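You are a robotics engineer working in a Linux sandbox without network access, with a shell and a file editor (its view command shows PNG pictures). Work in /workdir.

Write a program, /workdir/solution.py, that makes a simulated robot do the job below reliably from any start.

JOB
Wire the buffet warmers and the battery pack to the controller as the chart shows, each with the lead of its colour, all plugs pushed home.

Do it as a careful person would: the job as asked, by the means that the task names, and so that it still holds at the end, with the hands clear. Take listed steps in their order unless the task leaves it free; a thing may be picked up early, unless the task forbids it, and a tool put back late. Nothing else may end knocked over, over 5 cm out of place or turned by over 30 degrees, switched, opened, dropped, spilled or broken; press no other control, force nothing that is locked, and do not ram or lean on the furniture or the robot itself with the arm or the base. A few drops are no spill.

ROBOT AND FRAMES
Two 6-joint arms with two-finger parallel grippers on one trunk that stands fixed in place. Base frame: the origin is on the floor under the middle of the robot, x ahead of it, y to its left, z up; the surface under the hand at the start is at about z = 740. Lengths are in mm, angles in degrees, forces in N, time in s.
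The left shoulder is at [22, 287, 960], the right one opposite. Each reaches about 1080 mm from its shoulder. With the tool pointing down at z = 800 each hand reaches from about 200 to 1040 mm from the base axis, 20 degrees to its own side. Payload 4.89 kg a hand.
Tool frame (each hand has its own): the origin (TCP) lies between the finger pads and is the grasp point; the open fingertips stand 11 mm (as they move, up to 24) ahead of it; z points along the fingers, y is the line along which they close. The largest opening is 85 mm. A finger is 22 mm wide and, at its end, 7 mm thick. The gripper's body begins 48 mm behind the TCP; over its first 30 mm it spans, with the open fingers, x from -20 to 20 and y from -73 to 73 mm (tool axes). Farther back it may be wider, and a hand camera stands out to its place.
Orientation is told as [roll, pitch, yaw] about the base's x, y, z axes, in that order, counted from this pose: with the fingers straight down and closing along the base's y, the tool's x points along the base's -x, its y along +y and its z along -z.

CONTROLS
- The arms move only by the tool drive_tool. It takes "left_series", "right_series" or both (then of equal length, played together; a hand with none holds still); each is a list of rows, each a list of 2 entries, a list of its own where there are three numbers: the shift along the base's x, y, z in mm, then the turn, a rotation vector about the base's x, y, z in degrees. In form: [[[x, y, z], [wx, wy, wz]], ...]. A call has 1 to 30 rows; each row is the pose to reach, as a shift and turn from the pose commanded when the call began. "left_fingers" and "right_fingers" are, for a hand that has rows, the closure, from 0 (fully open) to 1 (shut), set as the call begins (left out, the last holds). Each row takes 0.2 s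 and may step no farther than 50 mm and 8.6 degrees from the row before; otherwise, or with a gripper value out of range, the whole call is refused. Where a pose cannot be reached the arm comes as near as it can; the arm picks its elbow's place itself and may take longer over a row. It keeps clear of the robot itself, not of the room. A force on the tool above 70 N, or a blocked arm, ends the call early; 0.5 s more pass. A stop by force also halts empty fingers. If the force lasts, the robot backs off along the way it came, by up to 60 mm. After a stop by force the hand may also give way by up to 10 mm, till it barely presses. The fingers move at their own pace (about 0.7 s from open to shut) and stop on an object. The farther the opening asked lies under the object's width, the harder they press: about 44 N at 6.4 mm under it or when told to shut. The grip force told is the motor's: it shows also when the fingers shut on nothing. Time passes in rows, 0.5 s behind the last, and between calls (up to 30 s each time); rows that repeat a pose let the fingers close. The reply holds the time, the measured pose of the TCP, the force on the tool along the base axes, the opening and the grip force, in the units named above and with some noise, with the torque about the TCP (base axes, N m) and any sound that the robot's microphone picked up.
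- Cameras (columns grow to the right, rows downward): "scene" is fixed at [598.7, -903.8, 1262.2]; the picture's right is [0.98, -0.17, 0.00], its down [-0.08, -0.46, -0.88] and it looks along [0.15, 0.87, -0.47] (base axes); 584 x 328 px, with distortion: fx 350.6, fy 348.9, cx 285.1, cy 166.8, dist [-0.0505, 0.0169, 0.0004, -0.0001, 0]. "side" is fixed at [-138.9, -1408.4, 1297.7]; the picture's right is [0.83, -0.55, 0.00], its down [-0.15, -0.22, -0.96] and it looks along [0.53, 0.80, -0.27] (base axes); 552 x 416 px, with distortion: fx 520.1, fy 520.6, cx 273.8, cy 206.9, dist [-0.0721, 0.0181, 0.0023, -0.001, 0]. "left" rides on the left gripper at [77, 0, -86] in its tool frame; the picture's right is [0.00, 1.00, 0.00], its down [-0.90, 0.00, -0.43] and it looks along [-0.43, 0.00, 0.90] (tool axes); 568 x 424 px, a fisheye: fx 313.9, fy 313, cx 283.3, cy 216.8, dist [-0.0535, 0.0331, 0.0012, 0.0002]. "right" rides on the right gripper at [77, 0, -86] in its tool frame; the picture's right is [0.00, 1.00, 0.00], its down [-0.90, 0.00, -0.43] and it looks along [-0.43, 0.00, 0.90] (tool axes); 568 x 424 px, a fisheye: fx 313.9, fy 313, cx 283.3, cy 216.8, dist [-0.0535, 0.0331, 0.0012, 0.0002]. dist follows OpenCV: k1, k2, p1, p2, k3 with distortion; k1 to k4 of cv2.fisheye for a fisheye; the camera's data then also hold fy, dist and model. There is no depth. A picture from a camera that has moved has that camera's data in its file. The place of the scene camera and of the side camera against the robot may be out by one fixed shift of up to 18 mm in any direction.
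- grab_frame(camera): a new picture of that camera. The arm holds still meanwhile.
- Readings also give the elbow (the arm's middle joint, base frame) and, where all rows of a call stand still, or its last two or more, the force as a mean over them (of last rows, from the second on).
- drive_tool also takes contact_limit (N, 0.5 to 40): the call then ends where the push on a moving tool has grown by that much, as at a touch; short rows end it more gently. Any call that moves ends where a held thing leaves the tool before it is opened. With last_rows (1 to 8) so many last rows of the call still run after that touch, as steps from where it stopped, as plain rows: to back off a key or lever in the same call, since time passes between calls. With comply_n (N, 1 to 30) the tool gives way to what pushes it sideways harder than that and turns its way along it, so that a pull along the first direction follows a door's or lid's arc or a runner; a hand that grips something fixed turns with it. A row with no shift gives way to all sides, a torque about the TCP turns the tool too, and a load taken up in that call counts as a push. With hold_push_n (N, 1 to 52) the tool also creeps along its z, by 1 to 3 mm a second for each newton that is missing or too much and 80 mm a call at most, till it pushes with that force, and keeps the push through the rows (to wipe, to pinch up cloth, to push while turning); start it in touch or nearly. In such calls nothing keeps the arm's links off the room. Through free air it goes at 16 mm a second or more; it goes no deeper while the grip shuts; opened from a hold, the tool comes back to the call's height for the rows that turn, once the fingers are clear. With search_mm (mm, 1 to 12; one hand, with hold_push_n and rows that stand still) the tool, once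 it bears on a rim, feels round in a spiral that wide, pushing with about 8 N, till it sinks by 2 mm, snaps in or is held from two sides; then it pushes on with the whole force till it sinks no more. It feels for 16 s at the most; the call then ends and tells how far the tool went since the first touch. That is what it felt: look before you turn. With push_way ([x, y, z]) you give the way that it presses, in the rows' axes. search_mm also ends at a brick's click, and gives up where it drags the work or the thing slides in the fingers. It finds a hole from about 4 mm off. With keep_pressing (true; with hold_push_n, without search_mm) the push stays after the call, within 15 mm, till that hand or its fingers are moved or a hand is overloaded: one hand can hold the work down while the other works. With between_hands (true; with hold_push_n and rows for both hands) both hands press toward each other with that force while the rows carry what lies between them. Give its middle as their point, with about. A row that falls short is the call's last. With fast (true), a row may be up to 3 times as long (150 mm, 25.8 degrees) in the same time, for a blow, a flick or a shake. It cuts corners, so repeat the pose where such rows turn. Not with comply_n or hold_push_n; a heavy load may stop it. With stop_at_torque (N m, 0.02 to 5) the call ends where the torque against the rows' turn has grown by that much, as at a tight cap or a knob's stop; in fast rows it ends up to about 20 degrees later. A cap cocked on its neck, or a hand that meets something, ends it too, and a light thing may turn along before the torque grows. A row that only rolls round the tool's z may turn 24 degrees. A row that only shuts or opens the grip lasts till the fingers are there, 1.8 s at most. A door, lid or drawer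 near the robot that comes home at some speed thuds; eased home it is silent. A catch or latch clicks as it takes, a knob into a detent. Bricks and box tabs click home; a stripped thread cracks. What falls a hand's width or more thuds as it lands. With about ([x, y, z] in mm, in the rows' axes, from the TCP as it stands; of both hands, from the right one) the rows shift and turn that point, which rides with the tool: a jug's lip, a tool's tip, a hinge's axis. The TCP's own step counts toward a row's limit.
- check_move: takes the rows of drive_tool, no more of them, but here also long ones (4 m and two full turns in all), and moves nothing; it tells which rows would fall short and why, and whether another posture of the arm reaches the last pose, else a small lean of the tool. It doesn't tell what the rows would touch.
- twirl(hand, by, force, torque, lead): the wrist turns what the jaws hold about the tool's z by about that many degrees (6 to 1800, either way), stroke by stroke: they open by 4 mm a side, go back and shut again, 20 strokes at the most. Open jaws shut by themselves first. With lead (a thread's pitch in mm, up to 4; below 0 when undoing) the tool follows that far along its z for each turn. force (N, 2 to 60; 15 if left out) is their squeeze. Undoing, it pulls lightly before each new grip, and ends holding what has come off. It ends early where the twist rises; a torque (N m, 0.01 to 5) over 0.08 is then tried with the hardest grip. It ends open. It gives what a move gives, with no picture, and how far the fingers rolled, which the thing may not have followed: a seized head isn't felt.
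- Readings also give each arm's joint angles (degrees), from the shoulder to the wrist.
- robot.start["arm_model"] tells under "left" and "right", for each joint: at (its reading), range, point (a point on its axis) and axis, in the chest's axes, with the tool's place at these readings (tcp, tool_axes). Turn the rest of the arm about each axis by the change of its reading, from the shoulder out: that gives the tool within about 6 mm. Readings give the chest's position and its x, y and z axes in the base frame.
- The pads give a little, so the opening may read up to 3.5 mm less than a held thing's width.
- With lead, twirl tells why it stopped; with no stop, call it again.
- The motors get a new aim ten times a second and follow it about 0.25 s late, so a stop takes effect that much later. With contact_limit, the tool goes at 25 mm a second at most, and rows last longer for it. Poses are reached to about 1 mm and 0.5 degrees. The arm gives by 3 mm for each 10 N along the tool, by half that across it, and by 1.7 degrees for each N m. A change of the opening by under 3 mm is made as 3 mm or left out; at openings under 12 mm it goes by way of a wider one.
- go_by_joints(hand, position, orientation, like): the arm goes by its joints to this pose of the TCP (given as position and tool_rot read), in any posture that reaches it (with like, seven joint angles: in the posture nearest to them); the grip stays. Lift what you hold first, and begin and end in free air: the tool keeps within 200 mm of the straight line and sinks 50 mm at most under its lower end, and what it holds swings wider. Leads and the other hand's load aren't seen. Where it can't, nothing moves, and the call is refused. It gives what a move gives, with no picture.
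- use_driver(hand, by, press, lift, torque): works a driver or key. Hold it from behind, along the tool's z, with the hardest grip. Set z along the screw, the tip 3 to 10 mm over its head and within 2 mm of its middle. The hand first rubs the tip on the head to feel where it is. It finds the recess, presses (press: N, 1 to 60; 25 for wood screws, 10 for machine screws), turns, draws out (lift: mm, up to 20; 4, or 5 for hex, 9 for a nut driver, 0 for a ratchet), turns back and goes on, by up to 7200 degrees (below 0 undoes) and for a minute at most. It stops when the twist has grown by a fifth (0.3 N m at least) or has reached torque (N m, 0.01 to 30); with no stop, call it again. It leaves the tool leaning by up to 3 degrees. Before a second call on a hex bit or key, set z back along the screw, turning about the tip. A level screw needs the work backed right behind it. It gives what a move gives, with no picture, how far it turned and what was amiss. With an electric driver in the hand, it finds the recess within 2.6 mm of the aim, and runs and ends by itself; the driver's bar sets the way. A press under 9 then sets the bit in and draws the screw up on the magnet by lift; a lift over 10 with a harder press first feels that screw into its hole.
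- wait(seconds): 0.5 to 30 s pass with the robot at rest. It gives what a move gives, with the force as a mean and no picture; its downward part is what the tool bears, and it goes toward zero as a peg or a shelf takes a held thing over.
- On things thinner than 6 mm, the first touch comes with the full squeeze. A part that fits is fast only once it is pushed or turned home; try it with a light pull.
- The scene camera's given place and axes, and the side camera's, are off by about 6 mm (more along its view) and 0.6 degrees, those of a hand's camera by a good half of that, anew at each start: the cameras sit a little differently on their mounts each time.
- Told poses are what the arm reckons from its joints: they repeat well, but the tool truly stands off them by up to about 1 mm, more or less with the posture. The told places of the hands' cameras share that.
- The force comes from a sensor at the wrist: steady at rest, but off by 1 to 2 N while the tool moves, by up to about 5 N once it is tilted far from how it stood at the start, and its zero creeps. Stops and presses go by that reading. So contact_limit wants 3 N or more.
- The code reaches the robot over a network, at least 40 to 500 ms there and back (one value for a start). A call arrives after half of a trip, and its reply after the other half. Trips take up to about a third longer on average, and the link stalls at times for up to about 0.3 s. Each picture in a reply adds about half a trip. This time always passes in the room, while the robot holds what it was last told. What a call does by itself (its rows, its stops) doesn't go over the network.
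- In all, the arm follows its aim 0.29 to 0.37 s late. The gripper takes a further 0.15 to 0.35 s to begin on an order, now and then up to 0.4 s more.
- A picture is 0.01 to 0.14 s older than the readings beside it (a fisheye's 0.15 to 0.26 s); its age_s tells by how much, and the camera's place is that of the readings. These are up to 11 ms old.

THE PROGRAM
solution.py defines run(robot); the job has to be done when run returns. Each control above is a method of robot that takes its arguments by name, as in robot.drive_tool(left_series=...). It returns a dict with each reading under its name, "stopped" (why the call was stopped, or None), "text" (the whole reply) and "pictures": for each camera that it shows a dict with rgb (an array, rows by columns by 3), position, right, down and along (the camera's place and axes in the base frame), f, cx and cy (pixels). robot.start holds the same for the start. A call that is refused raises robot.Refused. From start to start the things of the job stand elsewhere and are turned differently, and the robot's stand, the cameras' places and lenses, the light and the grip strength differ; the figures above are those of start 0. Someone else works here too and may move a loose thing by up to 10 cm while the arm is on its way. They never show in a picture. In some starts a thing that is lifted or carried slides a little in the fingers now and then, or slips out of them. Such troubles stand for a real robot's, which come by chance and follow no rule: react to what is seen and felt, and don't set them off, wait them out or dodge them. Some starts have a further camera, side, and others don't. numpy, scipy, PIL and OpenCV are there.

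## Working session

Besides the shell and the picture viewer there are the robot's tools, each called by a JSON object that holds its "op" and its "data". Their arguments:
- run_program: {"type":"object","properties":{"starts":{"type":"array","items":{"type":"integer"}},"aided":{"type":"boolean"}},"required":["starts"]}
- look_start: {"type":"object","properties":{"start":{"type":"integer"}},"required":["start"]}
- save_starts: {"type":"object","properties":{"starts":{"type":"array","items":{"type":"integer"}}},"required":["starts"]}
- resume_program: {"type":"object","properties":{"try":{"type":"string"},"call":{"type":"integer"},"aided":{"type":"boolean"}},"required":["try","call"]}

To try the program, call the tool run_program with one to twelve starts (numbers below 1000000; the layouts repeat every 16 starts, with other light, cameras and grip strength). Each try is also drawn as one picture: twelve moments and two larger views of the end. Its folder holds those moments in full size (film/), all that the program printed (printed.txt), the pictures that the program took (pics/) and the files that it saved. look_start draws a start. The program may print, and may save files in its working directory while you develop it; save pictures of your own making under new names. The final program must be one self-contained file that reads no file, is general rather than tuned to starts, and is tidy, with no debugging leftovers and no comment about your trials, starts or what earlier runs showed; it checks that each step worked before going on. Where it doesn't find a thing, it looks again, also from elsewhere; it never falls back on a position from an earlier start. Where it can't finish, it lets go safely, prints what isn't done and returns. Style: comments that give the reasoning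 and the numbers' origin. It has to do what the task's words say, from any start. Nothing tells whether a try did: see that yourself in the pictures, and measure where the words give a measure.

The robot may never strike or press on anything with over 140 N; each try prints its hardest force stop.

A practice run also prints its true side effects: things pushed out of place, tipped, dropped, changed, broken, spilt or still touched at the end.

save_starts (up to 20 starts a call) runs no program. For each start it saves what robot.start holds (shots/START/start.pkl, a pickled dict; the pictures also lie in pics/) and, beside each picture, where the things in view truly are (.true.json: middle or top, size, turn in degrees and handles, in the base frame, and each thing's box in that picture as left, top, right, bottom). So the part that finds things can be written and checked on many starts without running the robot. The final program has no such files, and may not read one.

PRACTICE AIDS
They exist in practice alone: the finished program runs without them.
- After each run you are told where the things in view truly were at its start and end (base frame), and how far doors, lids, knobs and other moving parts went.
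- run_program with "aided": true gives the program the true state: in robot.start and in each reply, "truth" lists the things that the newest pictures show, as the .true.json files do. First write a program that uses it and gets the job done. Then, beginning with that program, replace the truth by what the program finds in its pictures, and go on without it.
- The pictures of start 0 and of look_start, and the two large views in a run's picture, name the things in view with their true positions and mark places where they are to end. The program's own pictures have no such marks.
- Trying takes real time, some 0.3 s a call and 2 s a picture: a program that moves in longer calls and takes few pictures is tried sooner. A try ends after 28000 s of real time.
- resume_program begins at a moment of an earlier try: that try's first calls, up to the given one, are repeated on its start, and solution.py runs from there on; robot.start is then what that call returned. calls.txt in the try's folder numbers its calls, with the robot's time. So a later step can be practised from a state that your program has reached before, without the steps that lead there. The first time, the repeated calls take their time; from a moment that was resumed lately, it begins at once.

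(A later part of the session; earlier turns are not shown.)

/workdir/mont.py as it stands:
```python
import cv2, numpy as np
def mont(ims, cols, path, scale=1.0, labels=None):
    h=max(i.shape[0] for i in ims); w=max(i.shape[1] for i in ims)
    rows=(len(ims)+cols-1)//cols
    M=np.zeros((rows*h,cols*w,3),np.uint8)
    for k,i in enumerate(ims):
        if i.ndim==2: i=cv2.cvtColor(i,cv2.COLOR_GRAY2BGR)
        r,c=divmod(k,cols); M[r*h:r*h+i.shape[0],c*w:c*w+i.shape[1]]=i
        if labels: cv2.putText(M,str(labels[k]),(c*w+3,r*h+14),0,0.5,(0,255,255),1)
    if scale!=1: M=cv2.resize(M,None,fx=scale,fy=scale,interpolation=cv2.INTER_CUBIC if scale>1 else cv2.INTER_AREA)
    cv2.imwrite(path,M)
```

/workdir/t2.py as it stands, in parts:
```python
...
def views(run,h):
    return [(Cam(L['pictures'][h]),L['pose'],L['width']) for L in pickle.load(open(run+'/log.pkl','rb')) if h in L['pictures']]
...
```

```bash
cd /workdir; df -h . | tail -1; mkdir -p p; cat > p/10_base.py <<'E'
import itertools

import cv2
import numpy as np
from scipy import ndimage
from scipy.optimize import least_squares
from scipy.spatial import cKDTree
from scipy.spatial.transform import Rotation

HANDS = ("left", "right")
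SIDE = {"left": 1.0, "right": -1.0}
UP = np.array([0.0, 0.0, 1.0])
TOOL_DOWN = np.diag([-1.0, 1.0, -1.0])

# The gripper and its camera, from the robot's description (mm, degrees).
FULL_OPENING = 85.0
FINGER_TIP = 23.0           # ahead of the TCP at openings of 14 to 30 mm
FINGER_HALF_WIDTH = 11.0
FINGER_THICKNESS = 7.0
CAMERA_PLACE = np.array([77.0, 0.0, -86.0])
CAMERA_LEAN = 25.5          # the camera looks this far toward the fingers


# ---------------------------------------------------------------- geometry
# The jaws always close level, so a pose is (x, y, z, heading, tilt): the fingers
# point down and lean by the tilt toward the heading, and the camera trails behind.

def unit(v):
    return v / (np.linalg.norm(v, axis=-1, keepdims=True) + 1e-12)


def way(heading):
    return np.array([np.cos(np.radians(heading)), np.sin(np.radians(heading)), 0.0])


def heading_of(v):
    return float(np.degrees(np.arctan2(v[1], v[0])))


def wrapped(angle):
    return (angle + 180.0) % 360.0 - 180.0


def frame(heading, pitch=0.0, roll=0.0):
    """Axes (ahead, left, up) as columns; a positive pitch raises the nose."""
    return Rotation.from_euler("ZYX", [heading, -pitch, roll], degrees=True).as_matrix()


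def tool_axes(pose):
    return frame(pose[3], pose[4]) @ TOOL_DOWN


def pose_for(point, heading, tilt, carried=(0.0, 0.0, 0.0)):
    """The pose that puts `carried`, a point of the tool frame, at `point`."""
    axes = frame(heading, tilt) @ TOOL_DOWN
    return np.r_[np.asarray(point, float) - axes @ carried, heading, tilt]


def shifted(pose, shift):
    return np.r_[pose[:3] + shift, pose[3:]]


def corners(*ranges):
    return np.array(list(itertools.product(*ranges)), float)


class Arm:
    """Closed-form reach of one arm, with its lengths taken from the arm model."""

    def __init__(self, start, hand):
        model = start["arm_model"][hand]
        chest = np.array(start["chest axes"])
        points = np.array(model["point"]) @ chest + start["chest position"]
        axes = np.array(model["axis"]) @ chest
        tcp = np.array(model["tcp"]) @ chest + start["chest position"]
        normal = axes[1] * np.sign(np.cross(tcp - points[0], axes[1])[2])
        self.base = points[0]
        self.offset = (points[5] - self.base) @ normal
        self.length = sum(np.linalg.norm(np.cross(points[k + 1] - points[k], normal)) for k in (2, 3))
        self.wrist_link = abs((points[6] - points[5]) @ axes[5])
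        self.hand_length = abs((tcp - points[5]) @ axes[6])

    def _wrist(self, pose):
        return pose[:3] - self.hand_length * tool_axes(pose)[:, 2] - self.base

    def plane(self, pose):
        """Heading of the upright plane in which the upper arm and the forearm lie."""
        wrist = self._wrist(pose)
        return heading_of(wrist) - np.degrees(np.arcsin(np.clip(self.offset / np.hypot(*wrist[:2]), -1, 1)))

    def unwound(self, pose):
        """The same pose, its heading counted so that the last joint stays in range."""
        plane = self.plane(pose)
        return np.r_[pose[:3], plane + wrapped(pose[3] - plane), pose[4]]

    def spare(self, pose):
        """Reach left over in mm; negative where the pose should not be asked for."""
        plane = self.plane(pose)
        normal, axes = way(plane + 90), tool_axes(pose)
        link = unit(np.cross(axes[:, 2], normal))
        if -axes[:, 0] @ link < np.cos(np.radians(168)):    # the last joint ends at 175
            return -100.0
        span = np.linalg.norm(self._wrist(pose) - self.offset * normal - self.wrist_link * link)
        return self.length - 12.0 - span    # 12 mm short of straight bends the elbow by 20


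# ---------------------------------------------------------------- pictures

class View:
    """One picture of a hand's fisheye camera, with the hand's pose at that moment."""

    def __init__(self, picture, tcp, axes, opening, mount=np.zeros(6)):
        self.rgb = np.ascontiguousarray(picture["rgb"], np.uint8)
        self.tcp, self.tool, self.opening = tcp, axes, opening
        self.focal = np.array([picture["f"], picture["fy"]])
        self.middle = np.array([picture["cx"], picture["cy"]])
        self.lens = np.r_[picture["dist"][3::-1], 1.0]
        u, _, vt = np.linalg.svd(np.array([picture["right"], picture["down"], picture["along"]]).T)
        self.place, self.axes = np.array(picture["position"], float), u @ vt
        self.correct(mount)

    def correct(self, mount):
        """Apply the mount's error: a shift and a turn in the camera's own axes."""
        self.place = self.place + self.axes @ mount[:3]
        self.axes = self.axes @ Rotation.from_rotvec(mount[3:], degrees=True).as_matrix()

    def project(self, points):
        q = (points - self.place) @ self.axes
        off = np.hypot(q[..., 0], q[..., 1]) + 1e-9
        angle = np.arctan2(off, q[..., 2])
        radius = angle * np.polyval(self.lens, angle * angle)
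        return q[..., :2] * (radius / off)[..., None] * self.focal + self.middle

    def rays(self, pixels):
        flat = (pixels - self.middle) / self.focal
        radius = np.linalg.norm(flat, axis=-1, keepdims=True) + 1e-12
        angle = radius
        for _ in range(8):
            angle = radius / np.polyval(self.lens, angle * angle)
        return np.concatenate([flat * np.sin(angle) / radius, np.cos(angle)], -1) @ self.axes.T

    def on_level(self, pixels, z):
        rays = self.rays(pixels)
        return self.place + rays * (z - self.place[2]) / np.minimum(rays[..., 2:], -1e-3)

    def scale(self, points):
        """Pixels per mm at these points."""
        return self.focal[0] / np.linalg.norm(points - self.place, axis=-1)

    def sample(self, image, points, outside=0.0):
        return read_pixels(image, self.project(points), outside)

    def outline(self, blocks):
        """Mask of convex blocks, each given by its corners."""
        mask = np.zeros(self.rgb.shape[:2], np.uint8)
        share = np.linspace(0, 1, 7)[:, None, None, None]
        for block in blocks:
            # The lens bends straight edges, so points between the corners are drawn too.
            points = (block[:, None] * share + block[None] * (1 - share)).reshape(-1, 3)
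            points = points[unit(points - self.place) @ self.axes[:, 2] > 0.1]
            if len(points) > 2:
                cv2.fillConvexPoly(mask, cv2.convexHull(np.round(self.project(points)).astype(np.int32)), 1)
        return mask > 0

    def hand_mask(self):
        """Where the own pads, links and palm fill the picture (traced from its pictures)."""
        gap = self.opening / 2
        tip = 22.0 - 13.0 * (self.opening / FULL_OPENING) ** 2.5
        blocks = [corners((-24, 24), (-60, 60), (-75, -44))]
        for side in (1, -1):
            pad = corners((-12, 12), (gap, gap + 8), (tip - 40, tip))
            back = corners((-10, 10), (gap, gap + 15), (tip - 40, tip - 7))
            links = np.vstack([corners((-21, 21), (gap, gap + 34), (tip - 40, tip - 31)),
                               corners((-21, 21), (6, 76), (-65, -45))])
            blocks += [block * (1, side, 1) for block in (pad, back, links)]
        return self.outline([block @ self.tool.T + self.tcp for block in blocks])


def read_pixels(image, pixels, outside=0.0):
    return ndimage.map_coordinates(image, [pixels[..., 1], pixels[..., 0]], output=np.float32, order=1, cval=outside)


def find_mount(views):
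    """The camera's error on its mount, from pictures of the room in differing poses.

    Two rays to the same speck must meet. The mount is the shift and turn for which
    they miss least. Returns it with the standard error of its shift (mm).
    """
    sift, specks = cv2.SIFT_create(contrastThreshold=0.02), []
    for view in views:
        free = cv2.erode(np.uint8(~view.hand_mask()), np.ones((15, 15), np.uint8))
        spots, looks = sift.detectAndCompute(cv2.cvtColor(view.rgb, cv2.COLOR_RGB2GRAY), free)
        specks.append((view.rays(np.array([s.pt for s in spots]).reshape(-1, 2)) @ view.axes, looks))
    pairs = [(i, j, specks[i][0][best.queryIdx], specks[j][0][best.trainIdx])
             for i, j in itertools.combinations(range(len(views)), 2)
             if min(len(specks[i][0]), len(specks[j][0])) > 1
             and np.linalg.norm(views[i].place - views[j].place) > 30
             for best, second in cv2.BFMatcher().knnMatch(specks[i][1], specks[j][1], k=2)
             if best.distance < 0.75 * second.distance]
    if len(pairs) < 100:
        return np.zeros(6), np.inf
    first, second, rays_a, rays_b = (np.array(column) for column in zip(*pairs))
    told_axes, told_places = np.array([v.axes for v in views]), np.array([v.place for v in views])

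    def misses(mount):
        axes = told_axes @ Rotation.from_rotvec(mount[3:], degrees=True).as_matrix()
        places = told_places + told_axes @ mount[:3]
        a, b = np.einsum("nij,nj->ni", axes[first], rays_a), np.einsum("nij,nj->ni", axes[second], rays_b)
        base = places[second] - places[first]
        across_a, across_b = np.cross(base, a), np.cross(base, b)
        return views[0].focal[0] * (across_a * b).sum(1) / np.sqrt((across_a ** 2 + across_b ** 2).sum(1))

    mount = np.zeros(6)
    for gate in (20.0, 8.0, 3.0, 1.5):      # pixels; false matches drop out step by step
        kept = abs(misses(mount)) < gate
        if kept.sum() < 50:
            return np.zeros(6), np.inf
        fit = least_squares(lambda m: misses(m)[kept], mount, loss="cauchy", f_scale=gate / 4)
        mount = fit.x
    return mount, np.sqrt(np.trace(np.linalg.pinv(fit.jac.T @ fit.jac)[:3, :3])) * np.std(fit.fun)


# ---------------------------------------------------------------- the robot

class Rig:
    """The robot's controls in terms of absolute poses."""

    def __init__(self, robot):
        self.robot, self.reading = robot, robot.start
        self.arms = {hand: Arm(robot.start, hand) for hand in HANDS}
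        self.mounts = {hand: np.zeros(6) for hand in HANDS}

    def place(self, hand):
        return np.array(self.reading[hand + "_position"], float)

    def axes(self, hand):
        return Rotation.from_euler("xyz", self.reading[hand + "_tool_rot"], degrees=True).as_matrix() @ TOOL_DOWN

    def pose(self, hand):
        _, pitch, yaw = self.reading[hand + "_tool_rot"]
        return np.r_[self.place(hand), yaw, -pitch]

    def force(self, hand):
        return np.array(self.reading[hand + "_contact_force"], float)

    def opening(self, hand):
        return float(self.reading[hand + "_gripper_width"])

    def heard(self, sound):
        return any(line.startswith("heard") and sound in line for line in self.reading["text"].splitlines())

    def view(self, hand, picture):
        return View(picture, self.place(hand), self.axes(hand), self.opening(hand), self.mounts[hand])

    def look(self, hand):
        return self.view(hand, self.robot.grab_frame(camera=hand)["pictures"][hand])

    def drive(self, **arguments):
        """Returns whether the call ran to its end."""
        self.reading = self.robot.drive_tool(**arguments)
        return not self.reading["stopped"]

    def move_both(self, goals, step=40.0, opening=None, settle=3, **options):
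        """Straight moves of one or both hands; `step` is mm per row.

        The arm lags by up to 0.37 s and a picture by 0.26 s more, so `settle` rows of
        standing still follow where the next thing is a picture or a precise reading.
        """
        paths = {h: (self.arms[h].unwound(self.pose(h)), self.arms[h].unwound(np.asarray(goal, float)))
                 for h, goal in goals.items()}
        count = max(max(np.linalg.norm((b - a)[:3]) / step, np.linalg.norm((b - a)[3:]) / 7.0, 1.0)
                    for a, b in paths.values())
        shares = np.r_[np.linspace(0, 1, int(np.ceil(count)) + 1)[1:], np.ones(settle)]
        if len(shares) > 30:
            halfway = {h: (a + b) / 2 for h, (a, b) in paths.items()}
            return (self.move_both(halfway, step, opening, 0, **options)
                    and all(np.linalg.norm(self.place(h) - halfway[h][:3]) < 20 for h in goals)
                    and self.move_both(goals, step, None, settle, **options))
        for hand, (a, b) in paths.items():
            poses = a + shares[:, None] * (b - a)
            turns = Rotation.from_matrix([tool_axes(p) @ self.axes(hand).T for p in poses]).as_rotvec(degrees=True)
            options[hand + "_series"] = np.stack([poses[:, :3] - a[:3], turns], 1).tolist()
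            if opening is not None:
                options[hand + "_fingers"] = 1.0 - opening / FULL_OPENING
        return self.drive(**options)

    def move(self, hand, goal, **options):
        return self.move_both({hand: goal}, **options)

    def nudge(self, hand, shift=(0.0, 0.0, 0.0), rows=1, settle=2, **options):
        """Shift the aim, not the measured pose: under load the arm gives and the two differ."""
        shares = np.r_[np.arange(1, rows + 1) / rows, np.ones(settle)]
        options[hand + "_series"] = [[(share * np.asarray(shift)).tolist(), [0.0, 0.0, 0.0]] for share in shares]
        return self.drive(**options)

    def grip(self, hand, opening):
        """Set the jaws and wait out their delay of up to 0.75 s. Returns the opening."""
        self.nudge(hand, settle=5, **{hand + "_fingers": 1.0 - opening / FULL_OPENING})
        return self.opening(hand)
E
cat > p/dev_footer.py <<'E'


# ======== development only ========
import pickle as _pickle, time as _time, traceback as _tb
class _Spy:
    def __init__(s, robot):
        s._r=robot; s.start=robot.start; s.Refused=robot.Refused; s.calls=[('start',{},s._strip(robot.start))]; s.npic=0
        s.f=open('log.txt','w')
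    def _strip(s,L):
        L=dict(L); L['pictures']={c:{k:v for k,v in p.items() if k!='rgb'} for c,p in (L.get('pictures') or {}).items()}; return L
    def note(s,*a):
        print(f'[c{len(s.calls)-1} p{s.npic}]',*[np.round(x,1).tolist() if isinstance(x,(np.ndarray,np.floating,float)) else x for x in a],file=s.f,flush=True)
    def __getattr__(s,name):
        def call(**kw):
            try: L=getattr(s._r,name)(**kw)
            except s.Refused as e:
                s.note('REFUSED',name,e); raise
            s.calls.append((name,kw,s._strip(L)))
            if name=='grab_frame': s.npic+=1
            elif name=='drive_tool':
                for h in ('left','right'):
                    if h+'_series' in kw:
                        s.note('  .',h[0],L[h+'_position'],L[h+'_tool_rot'][1:],'F',L[h+'_contact_force'],'w',L[h+'_gripper_width'],'t',L['t'],
                          *[l[:110] for l in L['text'].split('\n') if not l.startswith(('left_','right_','t:','chest','left joints','right joints'))])
            return L
        return call
_run=run
def run(robot):
    global note
    spy=_Spy(robot); note=spy.note; t0=_time.time()
    try: _run(spy)
    except Exception:
        spy.note('CRASH',_tb.format_exc()); raise
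    finally:
        spy.note('real',_time.time()-t0,'cpu',_time.process_time())
        _pickle.dump(spy.calls,open('calls.pkl','wb'))
E
cat > p/collect.py <<'E'

SURVEY = [(690, 340, 930, 0, 35), (690, 140, 930, 0, 35), (760, 190, 930, -70, 10), (780, 150, 1000, 0, 0), (640, 300, 1000, 0, 0), (760, 260, 930, 70, 10), (700, 200, 1060, -15, 50)]
def run(robot):
    rig=Rig(robot)
    for x,y,z,hh,t in SURVEY:
        rig.move_both({h:np.array([x,SIDE[h]*y,z,SIDE[h]*hh,t],float) for h in HANDS})
        for h in HANDS: rig.look(h)
    T={}
    for c in robot.calls:
        for t in c[2].get('truth',[]): T[t['name'],tuple(np.round(np.array(t['centre'])/6))]=t
    T=list(T.values())
    ctrl=np.array([t for t in T if 'controller' in t['name']][0]['centre'])
    park=lambda h: np.array([520,SIDE[h]*450,1050,0,0.])
    rig.move_both({'right':park('right'),'left':np.array([ctrl[0]-60,ctrl[1]+40,1180,0,40])}); rig.look('left')
    rig.move('left',np.array([ctrl[0]-60,ctrl[1]-40,1080,0,45])); rig.look('left')
    for name,h in (('yellow plug','left'),('blue plug','left'),('white plug','right'),('red plug','right'),('green plug','right')):
        o='left' if h=='right' else 'right'
        if np.linalg.norm(rig.place(o)-park(o)[:3])>5: rig.move(o,park(o),opening=85)
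        P=max([np.array(t['centre']) for t in robot.start['truth'] if t['name']==name],key=lambda p:p[0])
        Q=min([np.array(t['centre']) for t in robot.start['truth'] if t['name']==name],key=lambda p:p[0])
        hd=heading_of(P-rig.arms[h].base)
        for u,v in ((20,85),(20,-85),(150,0)):
            while True:
                ps=pose_for(P-u*way(hd)+v*way(hd+90)+UP*228,hd,max(0,np.degrees(np.arctan2(u,228))-18),CAMERA_PLACE)
                if rig.arms[h].spare(ps)>0: break
                u+=10
            rig.move(h,ps,opening=85); rig.look(h); note(ps,rig.arms[h].spare(ps),rig.reading[h+'_joint angles'],rig.arms[h].plane(ps))
        hd=heading_of(P-Q)+(90 if h=='right' else -90)
        rig.move(h,pose_for(P+UP*45,hd,12,(0,0,18)),opening=28); rig.look(h)
E
cat p/10_base.py p/collect.py p/dev_footer.py > solution.py
```

```text
/dev/vda        252G  1.6G   80G   2% /
```

{"op": "run_program", "data": {"starts": [2,5,6,9,13,14,19,28], "aided": true}}

```text
start 2: the program crashed; ended at 24 s after 21 calls; force stops 0; side effects: none; picture: runs/008_start2/film.png
truly, at the start (base frame, mm): red lead middle [748.0, -345.0, 743.0]; red plug middle [702.0, -215.0, 747.0], turned 155.0 degrees; red plug middle [740.0, -198.0, 747.0], turned 112.0 degrees; blue lead middle [623.0, 350.0, 735.0]; blue plug middle [669.0, 214.0, 747.0], turned -119.0 degrees; blue plug middle [707.0, 233.0, 747.0], turned -145.0 degrees; yellow lead middle [769.0, 190.0, 742.0]; yellow plug middle [770.0, 20.0, 747.0], turned 160.0 degrees; yellow plug middle [807.0, 39.0, 747.0], turned 123.0 degrees; green lead middle [731.0, 20.0, 747.0]; green plug middle [773.0, 127.0, 747.0], turned -124.0 degrees; green plug middle [811.0, 108.0, 747.0],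 turned -119.0 degrees; white lead middle [818.0, -290.0, 743.0]; white plug middle [807.0, -133.0, 747.0], turned 118.0 degrees; white plug middle [848.0, -122.0, 747.0], turned 84.0 degrees; milk warmer middle [960.0, 288.0, 781.0], turned -90.0 degrees
truly, at the end (base frame, mm): red lead middle [748.0, -345.0, 743.0]; red plug middle [702.0, -215.0, 747.0], turned 155.0 degrees; red plug middle [740.0, -198.0, 747.0], turned 112.0 degrees; blue lead middle [623.0, 350.0, 735.0]; blue plug middle [669.0, 214.0, 747.0], turned -119.0 degrees; blue plug middle [707.0, 233.0, 747.0], turned -145.0 degrees; yellow lead middle [769.0, 190.0, 742.0]; yellow plug middle [770.0, 20.0, 747.0], turned 160.0 degrees; yellow plug middle [807.0, 39.0, 747.0], turned 123.0 degrees; green lead middle [731.0, 20.0, 747.0]; green plug middle [773.0, 127.0, 747.0], turned -124.0 degrees; green plug middle [811.0, 108.0, 747.0], turned -119.0 degrees; white lead middle [818.0, -290.0, 743.0]; white plug middle [807.0, -133.0, 747.0], turned 118.0 degrees; white plug middle [848.0, -122.0, 747.0], turned 84.0 degrees; egg warmer middle [911.0, -277.0, 781.0], turned -88.0 degrees
Traceback (most recent call last):
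  File "solution.py", line 359, in run
    try: _run(spy)
         ~~~~^^^^^
  File "solution.py", line 311, in run
    ctrl=np.array([t for t in T if 'controller' in t['name']][0]['centre'])
                  ~~~~~~~~~~~~~~~~~~~~~~~~~~~~~~~~~~~~~~~~~~~^^^
IndexError: list index out of range

start 5: the program crashed; ended at 27 s after 21 calls; force stops 0; side effects: none; picture: runs/008_start5/film.png
truly, at the start (base frame, mm): red lead middle [737.0, -380.0, 743.0]; red plug middle [657.0, -260.0, 747.0], turned 95.0 degrees; red plug middle [695.0, -242.0, 747.0], turned 136.0 degrees; blue lead middle [621.0, 316.0, 743.0]; blue plug middle [645.0, 172.0, 747.0], turned -135.0 degrees; blue plug middle [684.0, 185.0, 747.0], turned -72.0 degrees; yellow lead middle [717.0, 116.0, 743.0]; yellow plug middle [744.0, -49.0, 747.0], turned -59.0 degrees; yellow plug middle [785.0, -37.0, 747.0], turned -74.0 degrees; green lead middle [656.0, -189.0, 743.0]; green plug middle [651.0, -91.0, 747.0], turned 127.0 degrees; green plug middle [691.0, -104.0, 747.0], turned -39.0 degrees; white lead middle [828.0, -245.0, 787.0]; white plug middle [775.0, -118.0, 747.0], turned 6.0 degrees; white plug middle [815.0, -106.0, 747.0], turned 138.0 degrees; coffee warmer middle [867.0, 325.0, 781.0], turned -92.0 degrees
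truly, at the end (base frame, mm): red lead middle [737.0, -380.0, 743.0]; red plug middle [657.0, -260.0, 747.0], turned 95.0 degrees; red plug middle [695.0, -242.0, 747.0], turned 136.0 degrees; blue lead middle [621.0, 316.0, 743.0]; blue plug middle [645.0, 172.0, 747.0], turned -135.0 degrees; blue plug middle [684.0, 185.0, 747.0], turned -72.0 degrees; yellow lead middle [717.0, 116.0, 743.0]; yellow plug middle [744.0, -49.0, 747.0], turned -59.0 degrees; yellow plug middle [785.0, -37.0, 747.0], turned -74.0 degrees; green lead middle [656.0, -189.0, 743.0]; green plug middle [651.0, -91.0, 747.0], turned 127.0 degrees; green plug middle [691.0, -104.0, 747.0], turned -39.0 degrees; white lead middle [828.0, -245.0, 787.0]; white plug middle [775.0, -118.0, 747.0], turned 6.0 degrees; white plug middle [815.0, -106.0, 747.0], turned 138.0 degrees; syrup warmer middle [866.0, -231.0, 781.0], turned -97.0 degrees
Traceback (most recent call last):
  File "solution.py", line 359, in run
    try: _run(spy)
         ~~~~^^^^^
  File "solution.py", line 311, in run
    ctrl=np.array([t for t in T if 'controller' in t['name']][0]['centre'])
                  ~~~~~~~~~~~~~~~~~~~~~~~~~~~~~~~~~~~~~~~~~~~^^^
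IndexError: list index out of range

start 6: the program crashed; ended at 24 s after 21 calls; force stops 0; side effects: none; picture: runs/008_start6/film.png
truly, at the start (base frame, mm): red lead middle [733.0, -449.0, 743.0]; red plug middle [682.0, -314.0, 747.0], turned 36.0 degrees; red plug middle [726.0, -304.0, 747.0], turned 72.0 degrees; blue lead middle [765.0, 205.0, 743.0]; blue plug middle [702.0, 74.0, 747.0], turned 68.0 degrees; blue plug middle [740.0, 63.0, 747.0], turned -104.0 degrees; yellow lead middle [744.0, 59.0, 743.0]; yellow plug middle [758.0, -107.0, 747.0], turned -171.0 degrees; yellow plug middle [799.0, -99.0, 747.0], turned 129.0 degrees; green lead middle [700.0, -225.0, 743.0]; green plug middle [664.0, -123.0, 747.0], turned 53.0 degrees; green plug middle [706.0, -122.0, 747.0], turned -26.0 degrees; white lead middle [760.0, -418.0, 744.0]; white plug middle [809.0, -259.0, 747.0], turned -36.0 degrees; white plug middle [848.0, -274.0, 747.0], turned 56.0 degrees
truly, at the end (base frame, mm): red lead middle [733.0, -449.0, 743.0]; red plug middle [682.0, -314.0, 747.0], turned 36.0 degrees; red plug middle [726.0, -304.0, 747.0], turned 72.0 degrees; blue lead middle [765.0, 205.0, 743.0]; blue plug middle [702.0, 74.0, 747.0], turned 68.0 degrees; blue plug middle [740.0, 63.0, 747.0], turned -104.0 degrees; yellow lead middle [744.0, 59.0, 743.0]; yellow plug middle [758.0, -107.0, 747.0], turned -171.0 degrees; yellow plug middle [799.0, -99.0, 747.0], turned 129.0 degrees; green lead middle [700.0, -225.0, 743.0]; green plug middle [664.0, -123.0, 747.0], turned 53.0 degrees; green plug middle [706.0, -122.0, 747.0], turned -26.0 degrees; white lead middle [760.0, -418.0, 744.0]; white plug middle [809.0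, -259.0, 747.0], turned -36.0 degrees; white plug middle [848.0, -274.0, 747.0], turned 56.0 degrees; milk warmer middle [936.0, 131.0, 781.0], turned -86.0 degrees
Traceback (most recent call last):
  File "solution.py", line 359, in run
    try: _run(spy)
         ~~~~^^^^^
  File "solution.py", line 311, in run
    ctrl=np.array([t for t in T if 'controller' in t['name']][0]['centre'])
                  ~~~~~~~~~~~~~~~~~~~~~~~~~~~~~~~~~~~~~~~~~~~^^^
IndexError: list index out of range

start 9: the program crashed; ended at 24 s after 21 calls; force stops 0; side effects: none; picture: runs/008_start9/film.png
truly, at the start (base frame, mm): red lead middle [606.0, -317.0, 743.0]; red plug middle [620.0, -173.0, 747.0], turned 20.0 degrees; red plug middle [661.0, -183.0, 747.0], turned 52.0 degrees; blue lead middle [698.0, 327.0, 743.0]; blue plug middle [641.0, 193.0, 747.0], turned 62.0 degrees; blue plug middle [682.0, 183.0, 747.0], turned 67.0 degrees; yellow lead middle [794.0, 207.0, 743.0]; yellow plug middle [764.0, 43.0, 747.0], turned 75.0 degrees; yellow plug middle [806.0, 40.0, 747.0], turned 115.0 degrees; green lead middle [596.0, -121.0, 743.0]; green plug middle [636.0, -10.0, 747.0], turned -119.0 degrees; green plug middle [672.0, -31.0, 747.0], turned -25.0 degrees; white lead middle [758.0, -287.0, 743.0]; white plug middle [736.0, -128.0, 747.0], turned 114.0 degrees; white plug middle [777.0, -118.0, 747.0], turned 99.0 degrees; egg warmer middle [858.0, -315.0, 781.0], turned -105.0 degrees
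truly, at the end (base frame, mm): red lead middle [606.0, -317.0, 743.0]; red plug middle [620.0, -173.0, 747.0], turned 20.0 degrees; red plug middle [661.0, -183.0, 747.0], turned 52.0 degrees; blue lead middle [698.0, 327.0, 743.0]; blue plug middle [641.0, 193.0, 747.0], turned 62.0 degrees; blue plug middle [682.0, 183.0, 747.0], turned 67.0 degrees; yellow lead middle [794.0, 207.0, 743.0]; yellow plug middle [764.0, 43.0, 747.0], turned 75.0 degrees; yellow plug middle [806.0, 40.0, 747.0], turned 115.0 degrees; green lead middle [596.0, -121.0, 743.0]; green plug middle [636.0, -10.0, 747.0], turned -119.0 degrees; green plug middle [672.0, -31.0, 747.0], turned -25.0 degrees; white lead middle [758.0, -287.0, 743.0]; white plug middle [736.0, -128.0, 747.0], turned 114.0 degrees; white plug middle [777.0, -118.0, 747.0], turned 99.0 degrees; egg warmer middle [858.0, -315.0, 781.0], turned -105.0 degrees
Traceback (most recent call last):
  File "solution.py", line 359, in run
    try: _run(spy)
         ~~~~^^^^^
  File "solution.py", line 311, in run
    ctrl=np.array([t for t in T if 'controller' in t['name']][0]['centre'])
                  ~~~~~~~~~~~~~~~~~~~~~~~~~~~~~~~~~~~~~~~~~~~^^^
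IndexError: list index out of range

start 13: the program crashed; ended at 37 s after 21 calls; force stops 0; side effects: none; picture: runs/008_start13/film.png
truly, at the start (base frame, mm): red lead middle [575.0, -396.0, 734.0]; red plug middle [645.0, -270.0, 748.0], turned -127.0 degrees; red plug middle [678.0, -296.0, 747.0], turned -52.0 degrees; blue lead middle [682.0, 360.0, 744.0]; blue plug middle [666.0, 216.0, 747.0], turned -105.0 degrees; blue plug middle [696.0, 217.0, 751.0], turned 24.0 degrees; yellow lead middle [713.0, 217.0, 743.0]; yellow plug middle [765.0, 59.0, 747.0], turned 84.0 degrees; yellow plug middle [803.0, 76.0, 747.0], turned 126.0 degrees; green lead middle [591.0, -102.0, 742.0]; green plug middle [619.0, 12.0, 747.0], turned -112.0 degrees; green plug middle [657.0, -5.0, 747.0], turned -22.0 degrees; white lead middle [666.0, -211.0, 743.0]; white plug middle [720.0, -52.0, 747.0], turned 84.0 degrees; white plug middle [758.0, -71.0, 747.0], turned 72.0 degrees; coffee warmer middle [877.0, 329.0, 781.0], turned -94.0 degrees
truly, at the end (base frame, mm): red lead middle [575.0, -396.0, 734.0]; red plug middle [645.0, -270.0, 748.0], turned -127.0 degrees; red plug middle [678.0, -296.0, 747.0], turned -52.0 degrees; blue lead middle [682.0, 360.0, 744.0]; blue plug middle [666.0, 216.0, 747.0], turned -105.0 degrees; blue plug middle [696.0, 217.0, 751.0], turned 24.0 degrees; yellow lead middle [713.0, 217.0, 743.0]; yellow plug middle [765.0, 59.0, 747.0], turned 84.0 degrees; yellow plug middle [803.0, 76.0, 747.0], turned 126.0 degrees; green lead middle [591.0, -102.0, 742.0]; green plug middle [619.0, 12.0, 747.0], turned -112.0 degrees; green plug middle [657.0, -5.0, 747.0], turned -22.0 degrees; white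 lead middle [666.0, -211.0, 743.0]; white plug middle [720.0, -52.0, 747.0], turned 84.0 degrees; white plug middle [758.0, -71.0, 747.0], turned 72.0 degrees; syrup warmer middle [887.0, -224.0, 781.0], turned -86.0 degrees
Traceback (most recent call last):
  File "solution.py", line 359, in run
    try: _run(spy)
         ~~~~^^^^^
  File "solution.py", line 311, in run
    ctrl=np.array([t for t in T if 'controller' in t['name']][0]['centre'])
                  ~~~~~~~~~~~~~~~~~~~~~~~~~~~~~~~~~~~~~~~~~~~^^^
IndexError: list index out of range

start 14: the program crashed; ended at 26 s after 21 calls; force stops 0; side effects: none; picture: runs/008_start14/film.png
truly, at the start (base frame, mm): red lead middle [675.0, -292.0, 744.0]; red plug middle [705.0, -144.0, 747.0], turned 48.0 degrees; red plug middle [718.0, -165.0, 747.0], turned -83.0 degrees; blue lead middle [762.0, 418.0, 743.0]; blue plug middle [754.0, 273.0, 747.0], turned 80.0 degrees; blue plug middle [795.0, 277.0, 747.0], turned 91.0 degrees; yellow lead middle [754.0, 186.0, 743.0]; yellow plug middle [756.0, 18.0, 747.0], turned 97.0 degrees; yellow plug middle [797.0, 24.0, 747.0], turned 126.0 degrees; green lead middle [735.0, 15.0, 745.0]; green plug middle [730.0, 111.0, 747.0], turned 86.0 degrees; green plug middle [769.0, 128.0, 747.0], turned -141.0 degrees; white lead middle [750.0, -239.0, 743.0]; white plug middle [804.0, -86.0, 747.0], turned -171.0 degrees; white plug middle [844.0, -97.0, 747.0], turned 65.0 degrees
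truly, at the end (base frame, mm): red lead middle [675.0, -292.0, 744.0]; red plug middle [705.0, -144.0, 747.0], turned 48.0 degrees; red plug middle [718.0, -165.0, 747.0], turned -83.0 degrees; blue lead middle [762.0, 418.0, 743.0]; blue plug middle [754.0, 273.0, 747.0], turned 80.0 degrees; blue plug middle [795.0, 277.0, 747.0], turned 91.0 degrees; yellow lead middle [754.0, 186.0, 743.0]; yellow plug middle [756.0, 18.0, 747.0], turned 97.0 degrees; yellow plug middle [797.0, 24.0, 747.0], turned 126.0 degrees; green lead middle [735.0, 15.0, 745.0]; green plug middle [730.0, 111.0, 747.0], turned 86.0 degrees; green plug middle [769.0, 128.0, 747.0], turned -141.0 degrees; white lead middle [750.0, -239.0, 743.0]; white plug middle [804.0, -86.0, 747.0], turned -171.0 degrees; white plug middle [844.0, -97.0, 747.0], turned 65.0 degrees; egg warmer middle [928.0, -268.0, 781.0], turned -84.0 degrees
Traceback (most recent call last):
  File "solution.py", line 359, in run
    try: _run(spy)
         ~~~~^^^^^
  File "solution.py", line 311, in run
    ctrl=np.array([t for t in T if 'controller' in t['name']][0]['centre'])
                  ~~~~~~~~~~~~~~~~~~~~~~~~~~~~~~~~~~~~~~~~~~~^^^
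IndexError: list index out of range

start 19: the program crashed; ended at 30 s after 21 calls; force stops 0; side effects: none; picture: runs/008_start19/film.png
truly, at the start (base frame, mm): red lead middle [721.0, -372.0, 743.0]; red plug middle [658.0, -242.0, 747.0], turned 101.0 degrees; red plug middle [698.0, -229.0, 747.0], turned 132.0 degrees; blue lead middle [655.0, 337.0, 743.0]; blue plug middle [628.0, 194.0, 747.0], turned 1.0 degrees; blue plug middle [670.0, 192.0, 747.0], turned 78.0 degrees; yellow lead middle [730.0, 311.0, 743.0]; yellow plug middle [732.0, 143.0, 747.0], turned 99.0 degrees; yellow plug middle [773.0, 150.0, 747.0], turned 166.0 degrees; green lead middle [619.0, -139.0, 743.0]; green plug middle [623.0, -21.0, 747.0], turned 161.0 degrees; green plug middle [664.0, -30.0, 747.0], turned 75.0 degrees; white lead middle [651.0, -134.0, 745.0]; white plug middle [707.0, 21.0, 747.0], turned -179.0 degrees; white plug middle [745.0, 4.0, 747.0], turned 62.0 degrees
truly, at the end (base frame, mm): red lead middle [721.0, -372.0, 743.0]; red plug middle [658.0, -242.0, 747.0], turned 101.0 degrees; red plug middle [698.0, -229.0, 747.0], turned 132.0 degrees; blue lead middle [655.0, 337.0, 743.0]; blue plug middle [628.0, 194.0, 747.0], turned 1.0 degrees; blue plug middle [670.0, 192.0, 747.0], turned 78.0 degrees; yellow lead middle [730.0, 311.0, 743.0]; yellow plug middle [732.0, 143.0, 747.0], turned 99.0 degrees; yellow plug middle [773.0, 150.0, 747.0], turned 166.0 degrees; green lead middle [619.0, -139.0, 743.0]; green plug middle [623.0, -21.0, 747.0], turned 161.0 degrees; green plug middle [664.0, -30.0, 747.0], turned 75.0 degrees; white lead middle [651.0, -134.0, 745.0]; white plug middle [707.0, 21.0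, 747.0], turned -179.0 degrees; white plug middle [745.0, 4.0, 747.0], turned 62.0 degrees; syrup warmer middle [870.0, -181.0, 781.0], turned -87.0 degrees
Traceback (most recent call last):
  File "solution.py", line 359, in run
    try: _run(spy)
         ~~~~^^^^^
  File "solution.py", line 311, in run
    ctrl=np.array([t for t in T if 'controller' in t['name']][0]['centre'])
                  ~~~~~~~~~~~~~~~~~~~~~~~~~~~~~~~~~~~~~~~~~~~^^^
IndexError: list index out of range

start 28: the program crashed; ended at 25 s after 21 calls; force stops 0; side effects: none; picture: runs/008_start28/film.png
truly, at the start (base frame, mm): red lead middle [678.0, -453.0, 743.0]; red plug middle [633.0, -315.0, 747.0], turned 94.0 degrees; red plug middle [674.0, -308.0, 747.0], turned 126.0 degrees; blue lead middle [710.0, 312.0, 743.0]; blue plug middle [703.0, 167.0, 747.0], turned 83.0 degrees; blue plug middle [745.0, 171.0, 747.0], turned 87.0 degrees; yellow lead middle [781.0, 248.0, 743.0]; yellow plug middle [779.0, 81.0, 747.0], turned 87.0 degrees; yellow plug middle [820.0, 85.0, 747.0], turned 146.0 degrees; green lead middle [719.0, -155.0, 743.0]; green plug middle [700.0, -40.0, 747.0], turned 108.0 degrees; green plug middle [742.0, -38.0, 747.0], turned 97.0 degrees; white lead middle [738.0, -352.0, 743.0]; white plug middle [753.0, -184.0, 747.0], turned -126.0 degrees; white plug middle [788.0, -208.0, 747.0], turned 26.0 degrees; coffee warmer middle [865.0, 272.0, 781.0], turned -88.0 degrees
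truly, at the end (base frame, mm): red lead middle [678.0, -453.0, 743.0]; red plug middle [633.0, -315.0, 747.0], turned 94.0 degrees; red plug middle [674.0, -308.0, 747.0], turned 126.0 degrees; blue lead middle [710.0, 312.0, 743.0]; blue plug middle [703.0, 167.0, 747.0], turned 83.0 degrees; blue plug middle [745.0, 171.0, 747.0], turned 87.0 degrees; yellow lead middle [781.0, 248.0, 743.0]; yellow plug middle [779.0, 81.0, 747.0], turned 87.0 degrees; yellow plug middle [820.0, 85.0, 747.0], turned 146.0 degrees; green lead middle [719.0, -155.0, 743.0]; green plug middle [700.0, -40.0, 747.0], turned 108.0 degrees; green plug middle [742.0, -38.0, 747.0], turned 97.0 degrees; white lead middle [738.0, -352.0, 743.0]; white plug middle [753.0, -184.0, 747.0], turned -126.0 degrees; white plug middle [788.0, -208.0, 747.0], turned 26.0 degrees; coffee warmer middle [865.0, 272.0, 781.0], turned -88.0 degrees
Traceback (most recent call last):
  File "solution.py", line 359, in run
    try: _run(spy)
         ~~~~^^^^^
  File "solution.py", line 311, in run
    ctrl=np.array([t for t in T if 'controller' in t['name']][0]['centre'])
                  ~~~~~~~~~~~~~~~~~~~~~~~~~~~~~~~~~~~~~~~~~~~^^^
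IndexError: list index out of range
```

```bash
cd /workdir; tail -qn1 runs/008*/log.txt; grep -h -i "stop\|refus" runs/008*/log.txt | head; grep -v "  \. " runs/008_start2/log.txt | head -5
```

```text
[c21 p14] real 43.6 cpu 0.5
[c21 p14] real 35.2 cpu 0.5
[c21 p14] real 40.3 cpu 0.5
[c21 p14] real 34.4 cpu 0.5
[c21 p14] real 35.3 cpu 0.5
[c21 p14] real 36.9 cpu 0.5
[c21 p14] real 34.3 cpu 0.5
[c21 p14] real 33.0 cpu 0.5
[c21 p14] CRASH Traceback (most recent call last):
  File "solution.py", line 359, in run
    try: _run(spy)
         ~~~~^^^^^
  File "solution.py", line 311, in run
```

```bash
cd /workdir; cat > dev.py <<'E'
import glob,pickle,cv2,numpy as np,os,sys,time
from mont import mont
np.set_printoptions(suppress=True,precision=1,linewidth=200)
def note(*a): pass
for _f in sorted(glob.glob('/workdir/p/[0-9]*.py')): exec(compile(open(_f).read(),_f,'exec'))
def load(run):
    """all hand views of a run, calibrated; each has .hand .truth .call .k"""
    d=f'/workdir/runs/{run}'
    calls=pickle.load(open(d+'/calls.pkl','rb'))
    fs=[f for f in sorted(glob.glob(d+'/pics/*.png'),key=lambda f:int(f.split('/')[-1].split('_')[0])) if '/000_' not in f]
    class R: start=calls[0][2]
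    rig=Rig(R); V=[]
    for ci,(name,kw,L) in enumerate(calls):
        if name=='grab_frame':
            h=kw['camera']; p=dict(L['pictures'][h]); p['rgb']=cv2.imread(fs[len(V)])[...,::-1]
            if h not in HANDS: V.append(None); continue
            v=rig.view(h,p); v.hand=h; v.truth=L.get('truth'); v.call=ci; v.k=len(V); V.append(v)
        elif 'left_position' in L: rig.reading=L
    cf=f'/workdir/v/mount_{run.split("start")[1]}.pkl'
    if os.path.exists(cf): M=pickle.load(open(cf,'rb'))
    else:
        M={h:find_mount([v for v in V[:14] if v.hand==h]) for h in HANDS}; pickle.dump(M,open(cf,'wb')); print(run,M)
    for v in V:
        if v is not None: v.correct(M[v.hand][0])
    rig.mounts={h:M[h][0] for h in HANDS}
    return V,calls,rig
def up(im): return cv2.rotate(np.ascontiguousarray(im[...,::-1]),cv2.ROTATE_180)
SURV=[f'008_start{s}' for s in (2,5,6,9,13,14,19,28)]
E
cat > t4.py <<'E'
from dev import *
ims=[]
for i,r in enumerate(SURV):
    V,_,_=load(r)
    for k in ((12,7),(13,6),(12,3),(13,1),(12,7),(13,0),(12,9),(13,2))[i]:
        im=V[k].rgb.copy(); m=V[k].hand_mask().astype(np.uint8)
        cv2.drawContours(im,cv2.findContours(m,cv2.RETR_LIST,1)[0],-1,(0,255,255),1)
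        ims.append(up(im))
mont(ims,4,'v/a.png',0.8)
E
python3 t4.py
```

```text
008_start2 {'left': (array([ 2.2,  2.1, -4.6, -0.2, -0.1,  0.2]), np.float64(0.5039842517153577)), 'right': (array([ 4.6,  3.9,  7.2, -0.2,  0. ,  0.1]), np.float64(0.4549693243359443))}
008_start5 {'left': (array([ 2.5,  5.1, -4.4, -0.3,  0.1,  0.3]), np.float64(0.4735561020742872)), 'right': (array([-1.9,  1.6,  1.4, -0.1,  0.4,  0.1]), np.float64(0.38731235674556935))}
008_start6 {'left': (array([-3.6, -0.7, -2. ,  0. , -0.3, -0.2]), np.float64(0.6181353514058879)), 'right': (array([2.8, 0.9, 1.9, 0.1, 0.1, 0. ]), np.float64(0.361769819872543))}
008_start9 {'left': (array([ 3.2,  0.3,  4.7,  0. , -0.2,  0.2]), np.float64(0.4148341527244471)), 'right': (array([-2.8,  1.3, -6.2, -0.1, -0.1, -0. ]), np.float64(0.5307895528738233))}
008_start13 {'left': (array([-0.1, -3.8,  2.7, -0. ,  0.1, -0.1]), np.float64(0.49774588843509965)), 'right': (array([ 4.3, -2.4, -7.7, -0.2, -0.1,  0.3]), np.float64(0.5998889918490935))}
008_start14 {'left': (array([-1.7,  3.7,  1.2, -0.2, -0.1,  0.1]), np.float64(0.518266460556963)), 'right': (array([ 0.4,  2.2, -2.6, -0.6,  0.2, -0.2]), np.float64(0.43200594949813437))}
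008_start19 {'left': (array([ 0.2,  3.4,  5. , -0.2,  0.2, -0.1]), np.float64(0.49949936166422765)), 'right': (array([ 1.1,  5.2, -1. ,  0. , -0. , -0.2]), np.float64(0.6158362416276054))}
008_start28 {'left': (array([-1.4, -3.3,  8.7,  0.2, -0.2,  0.2]), np.float64(0.5459883332767066)), 'right': (array([-2. , -2. , -1.9,  0.3,  0.1,  0.1]), np.float64(0.4756650304040276))}
```

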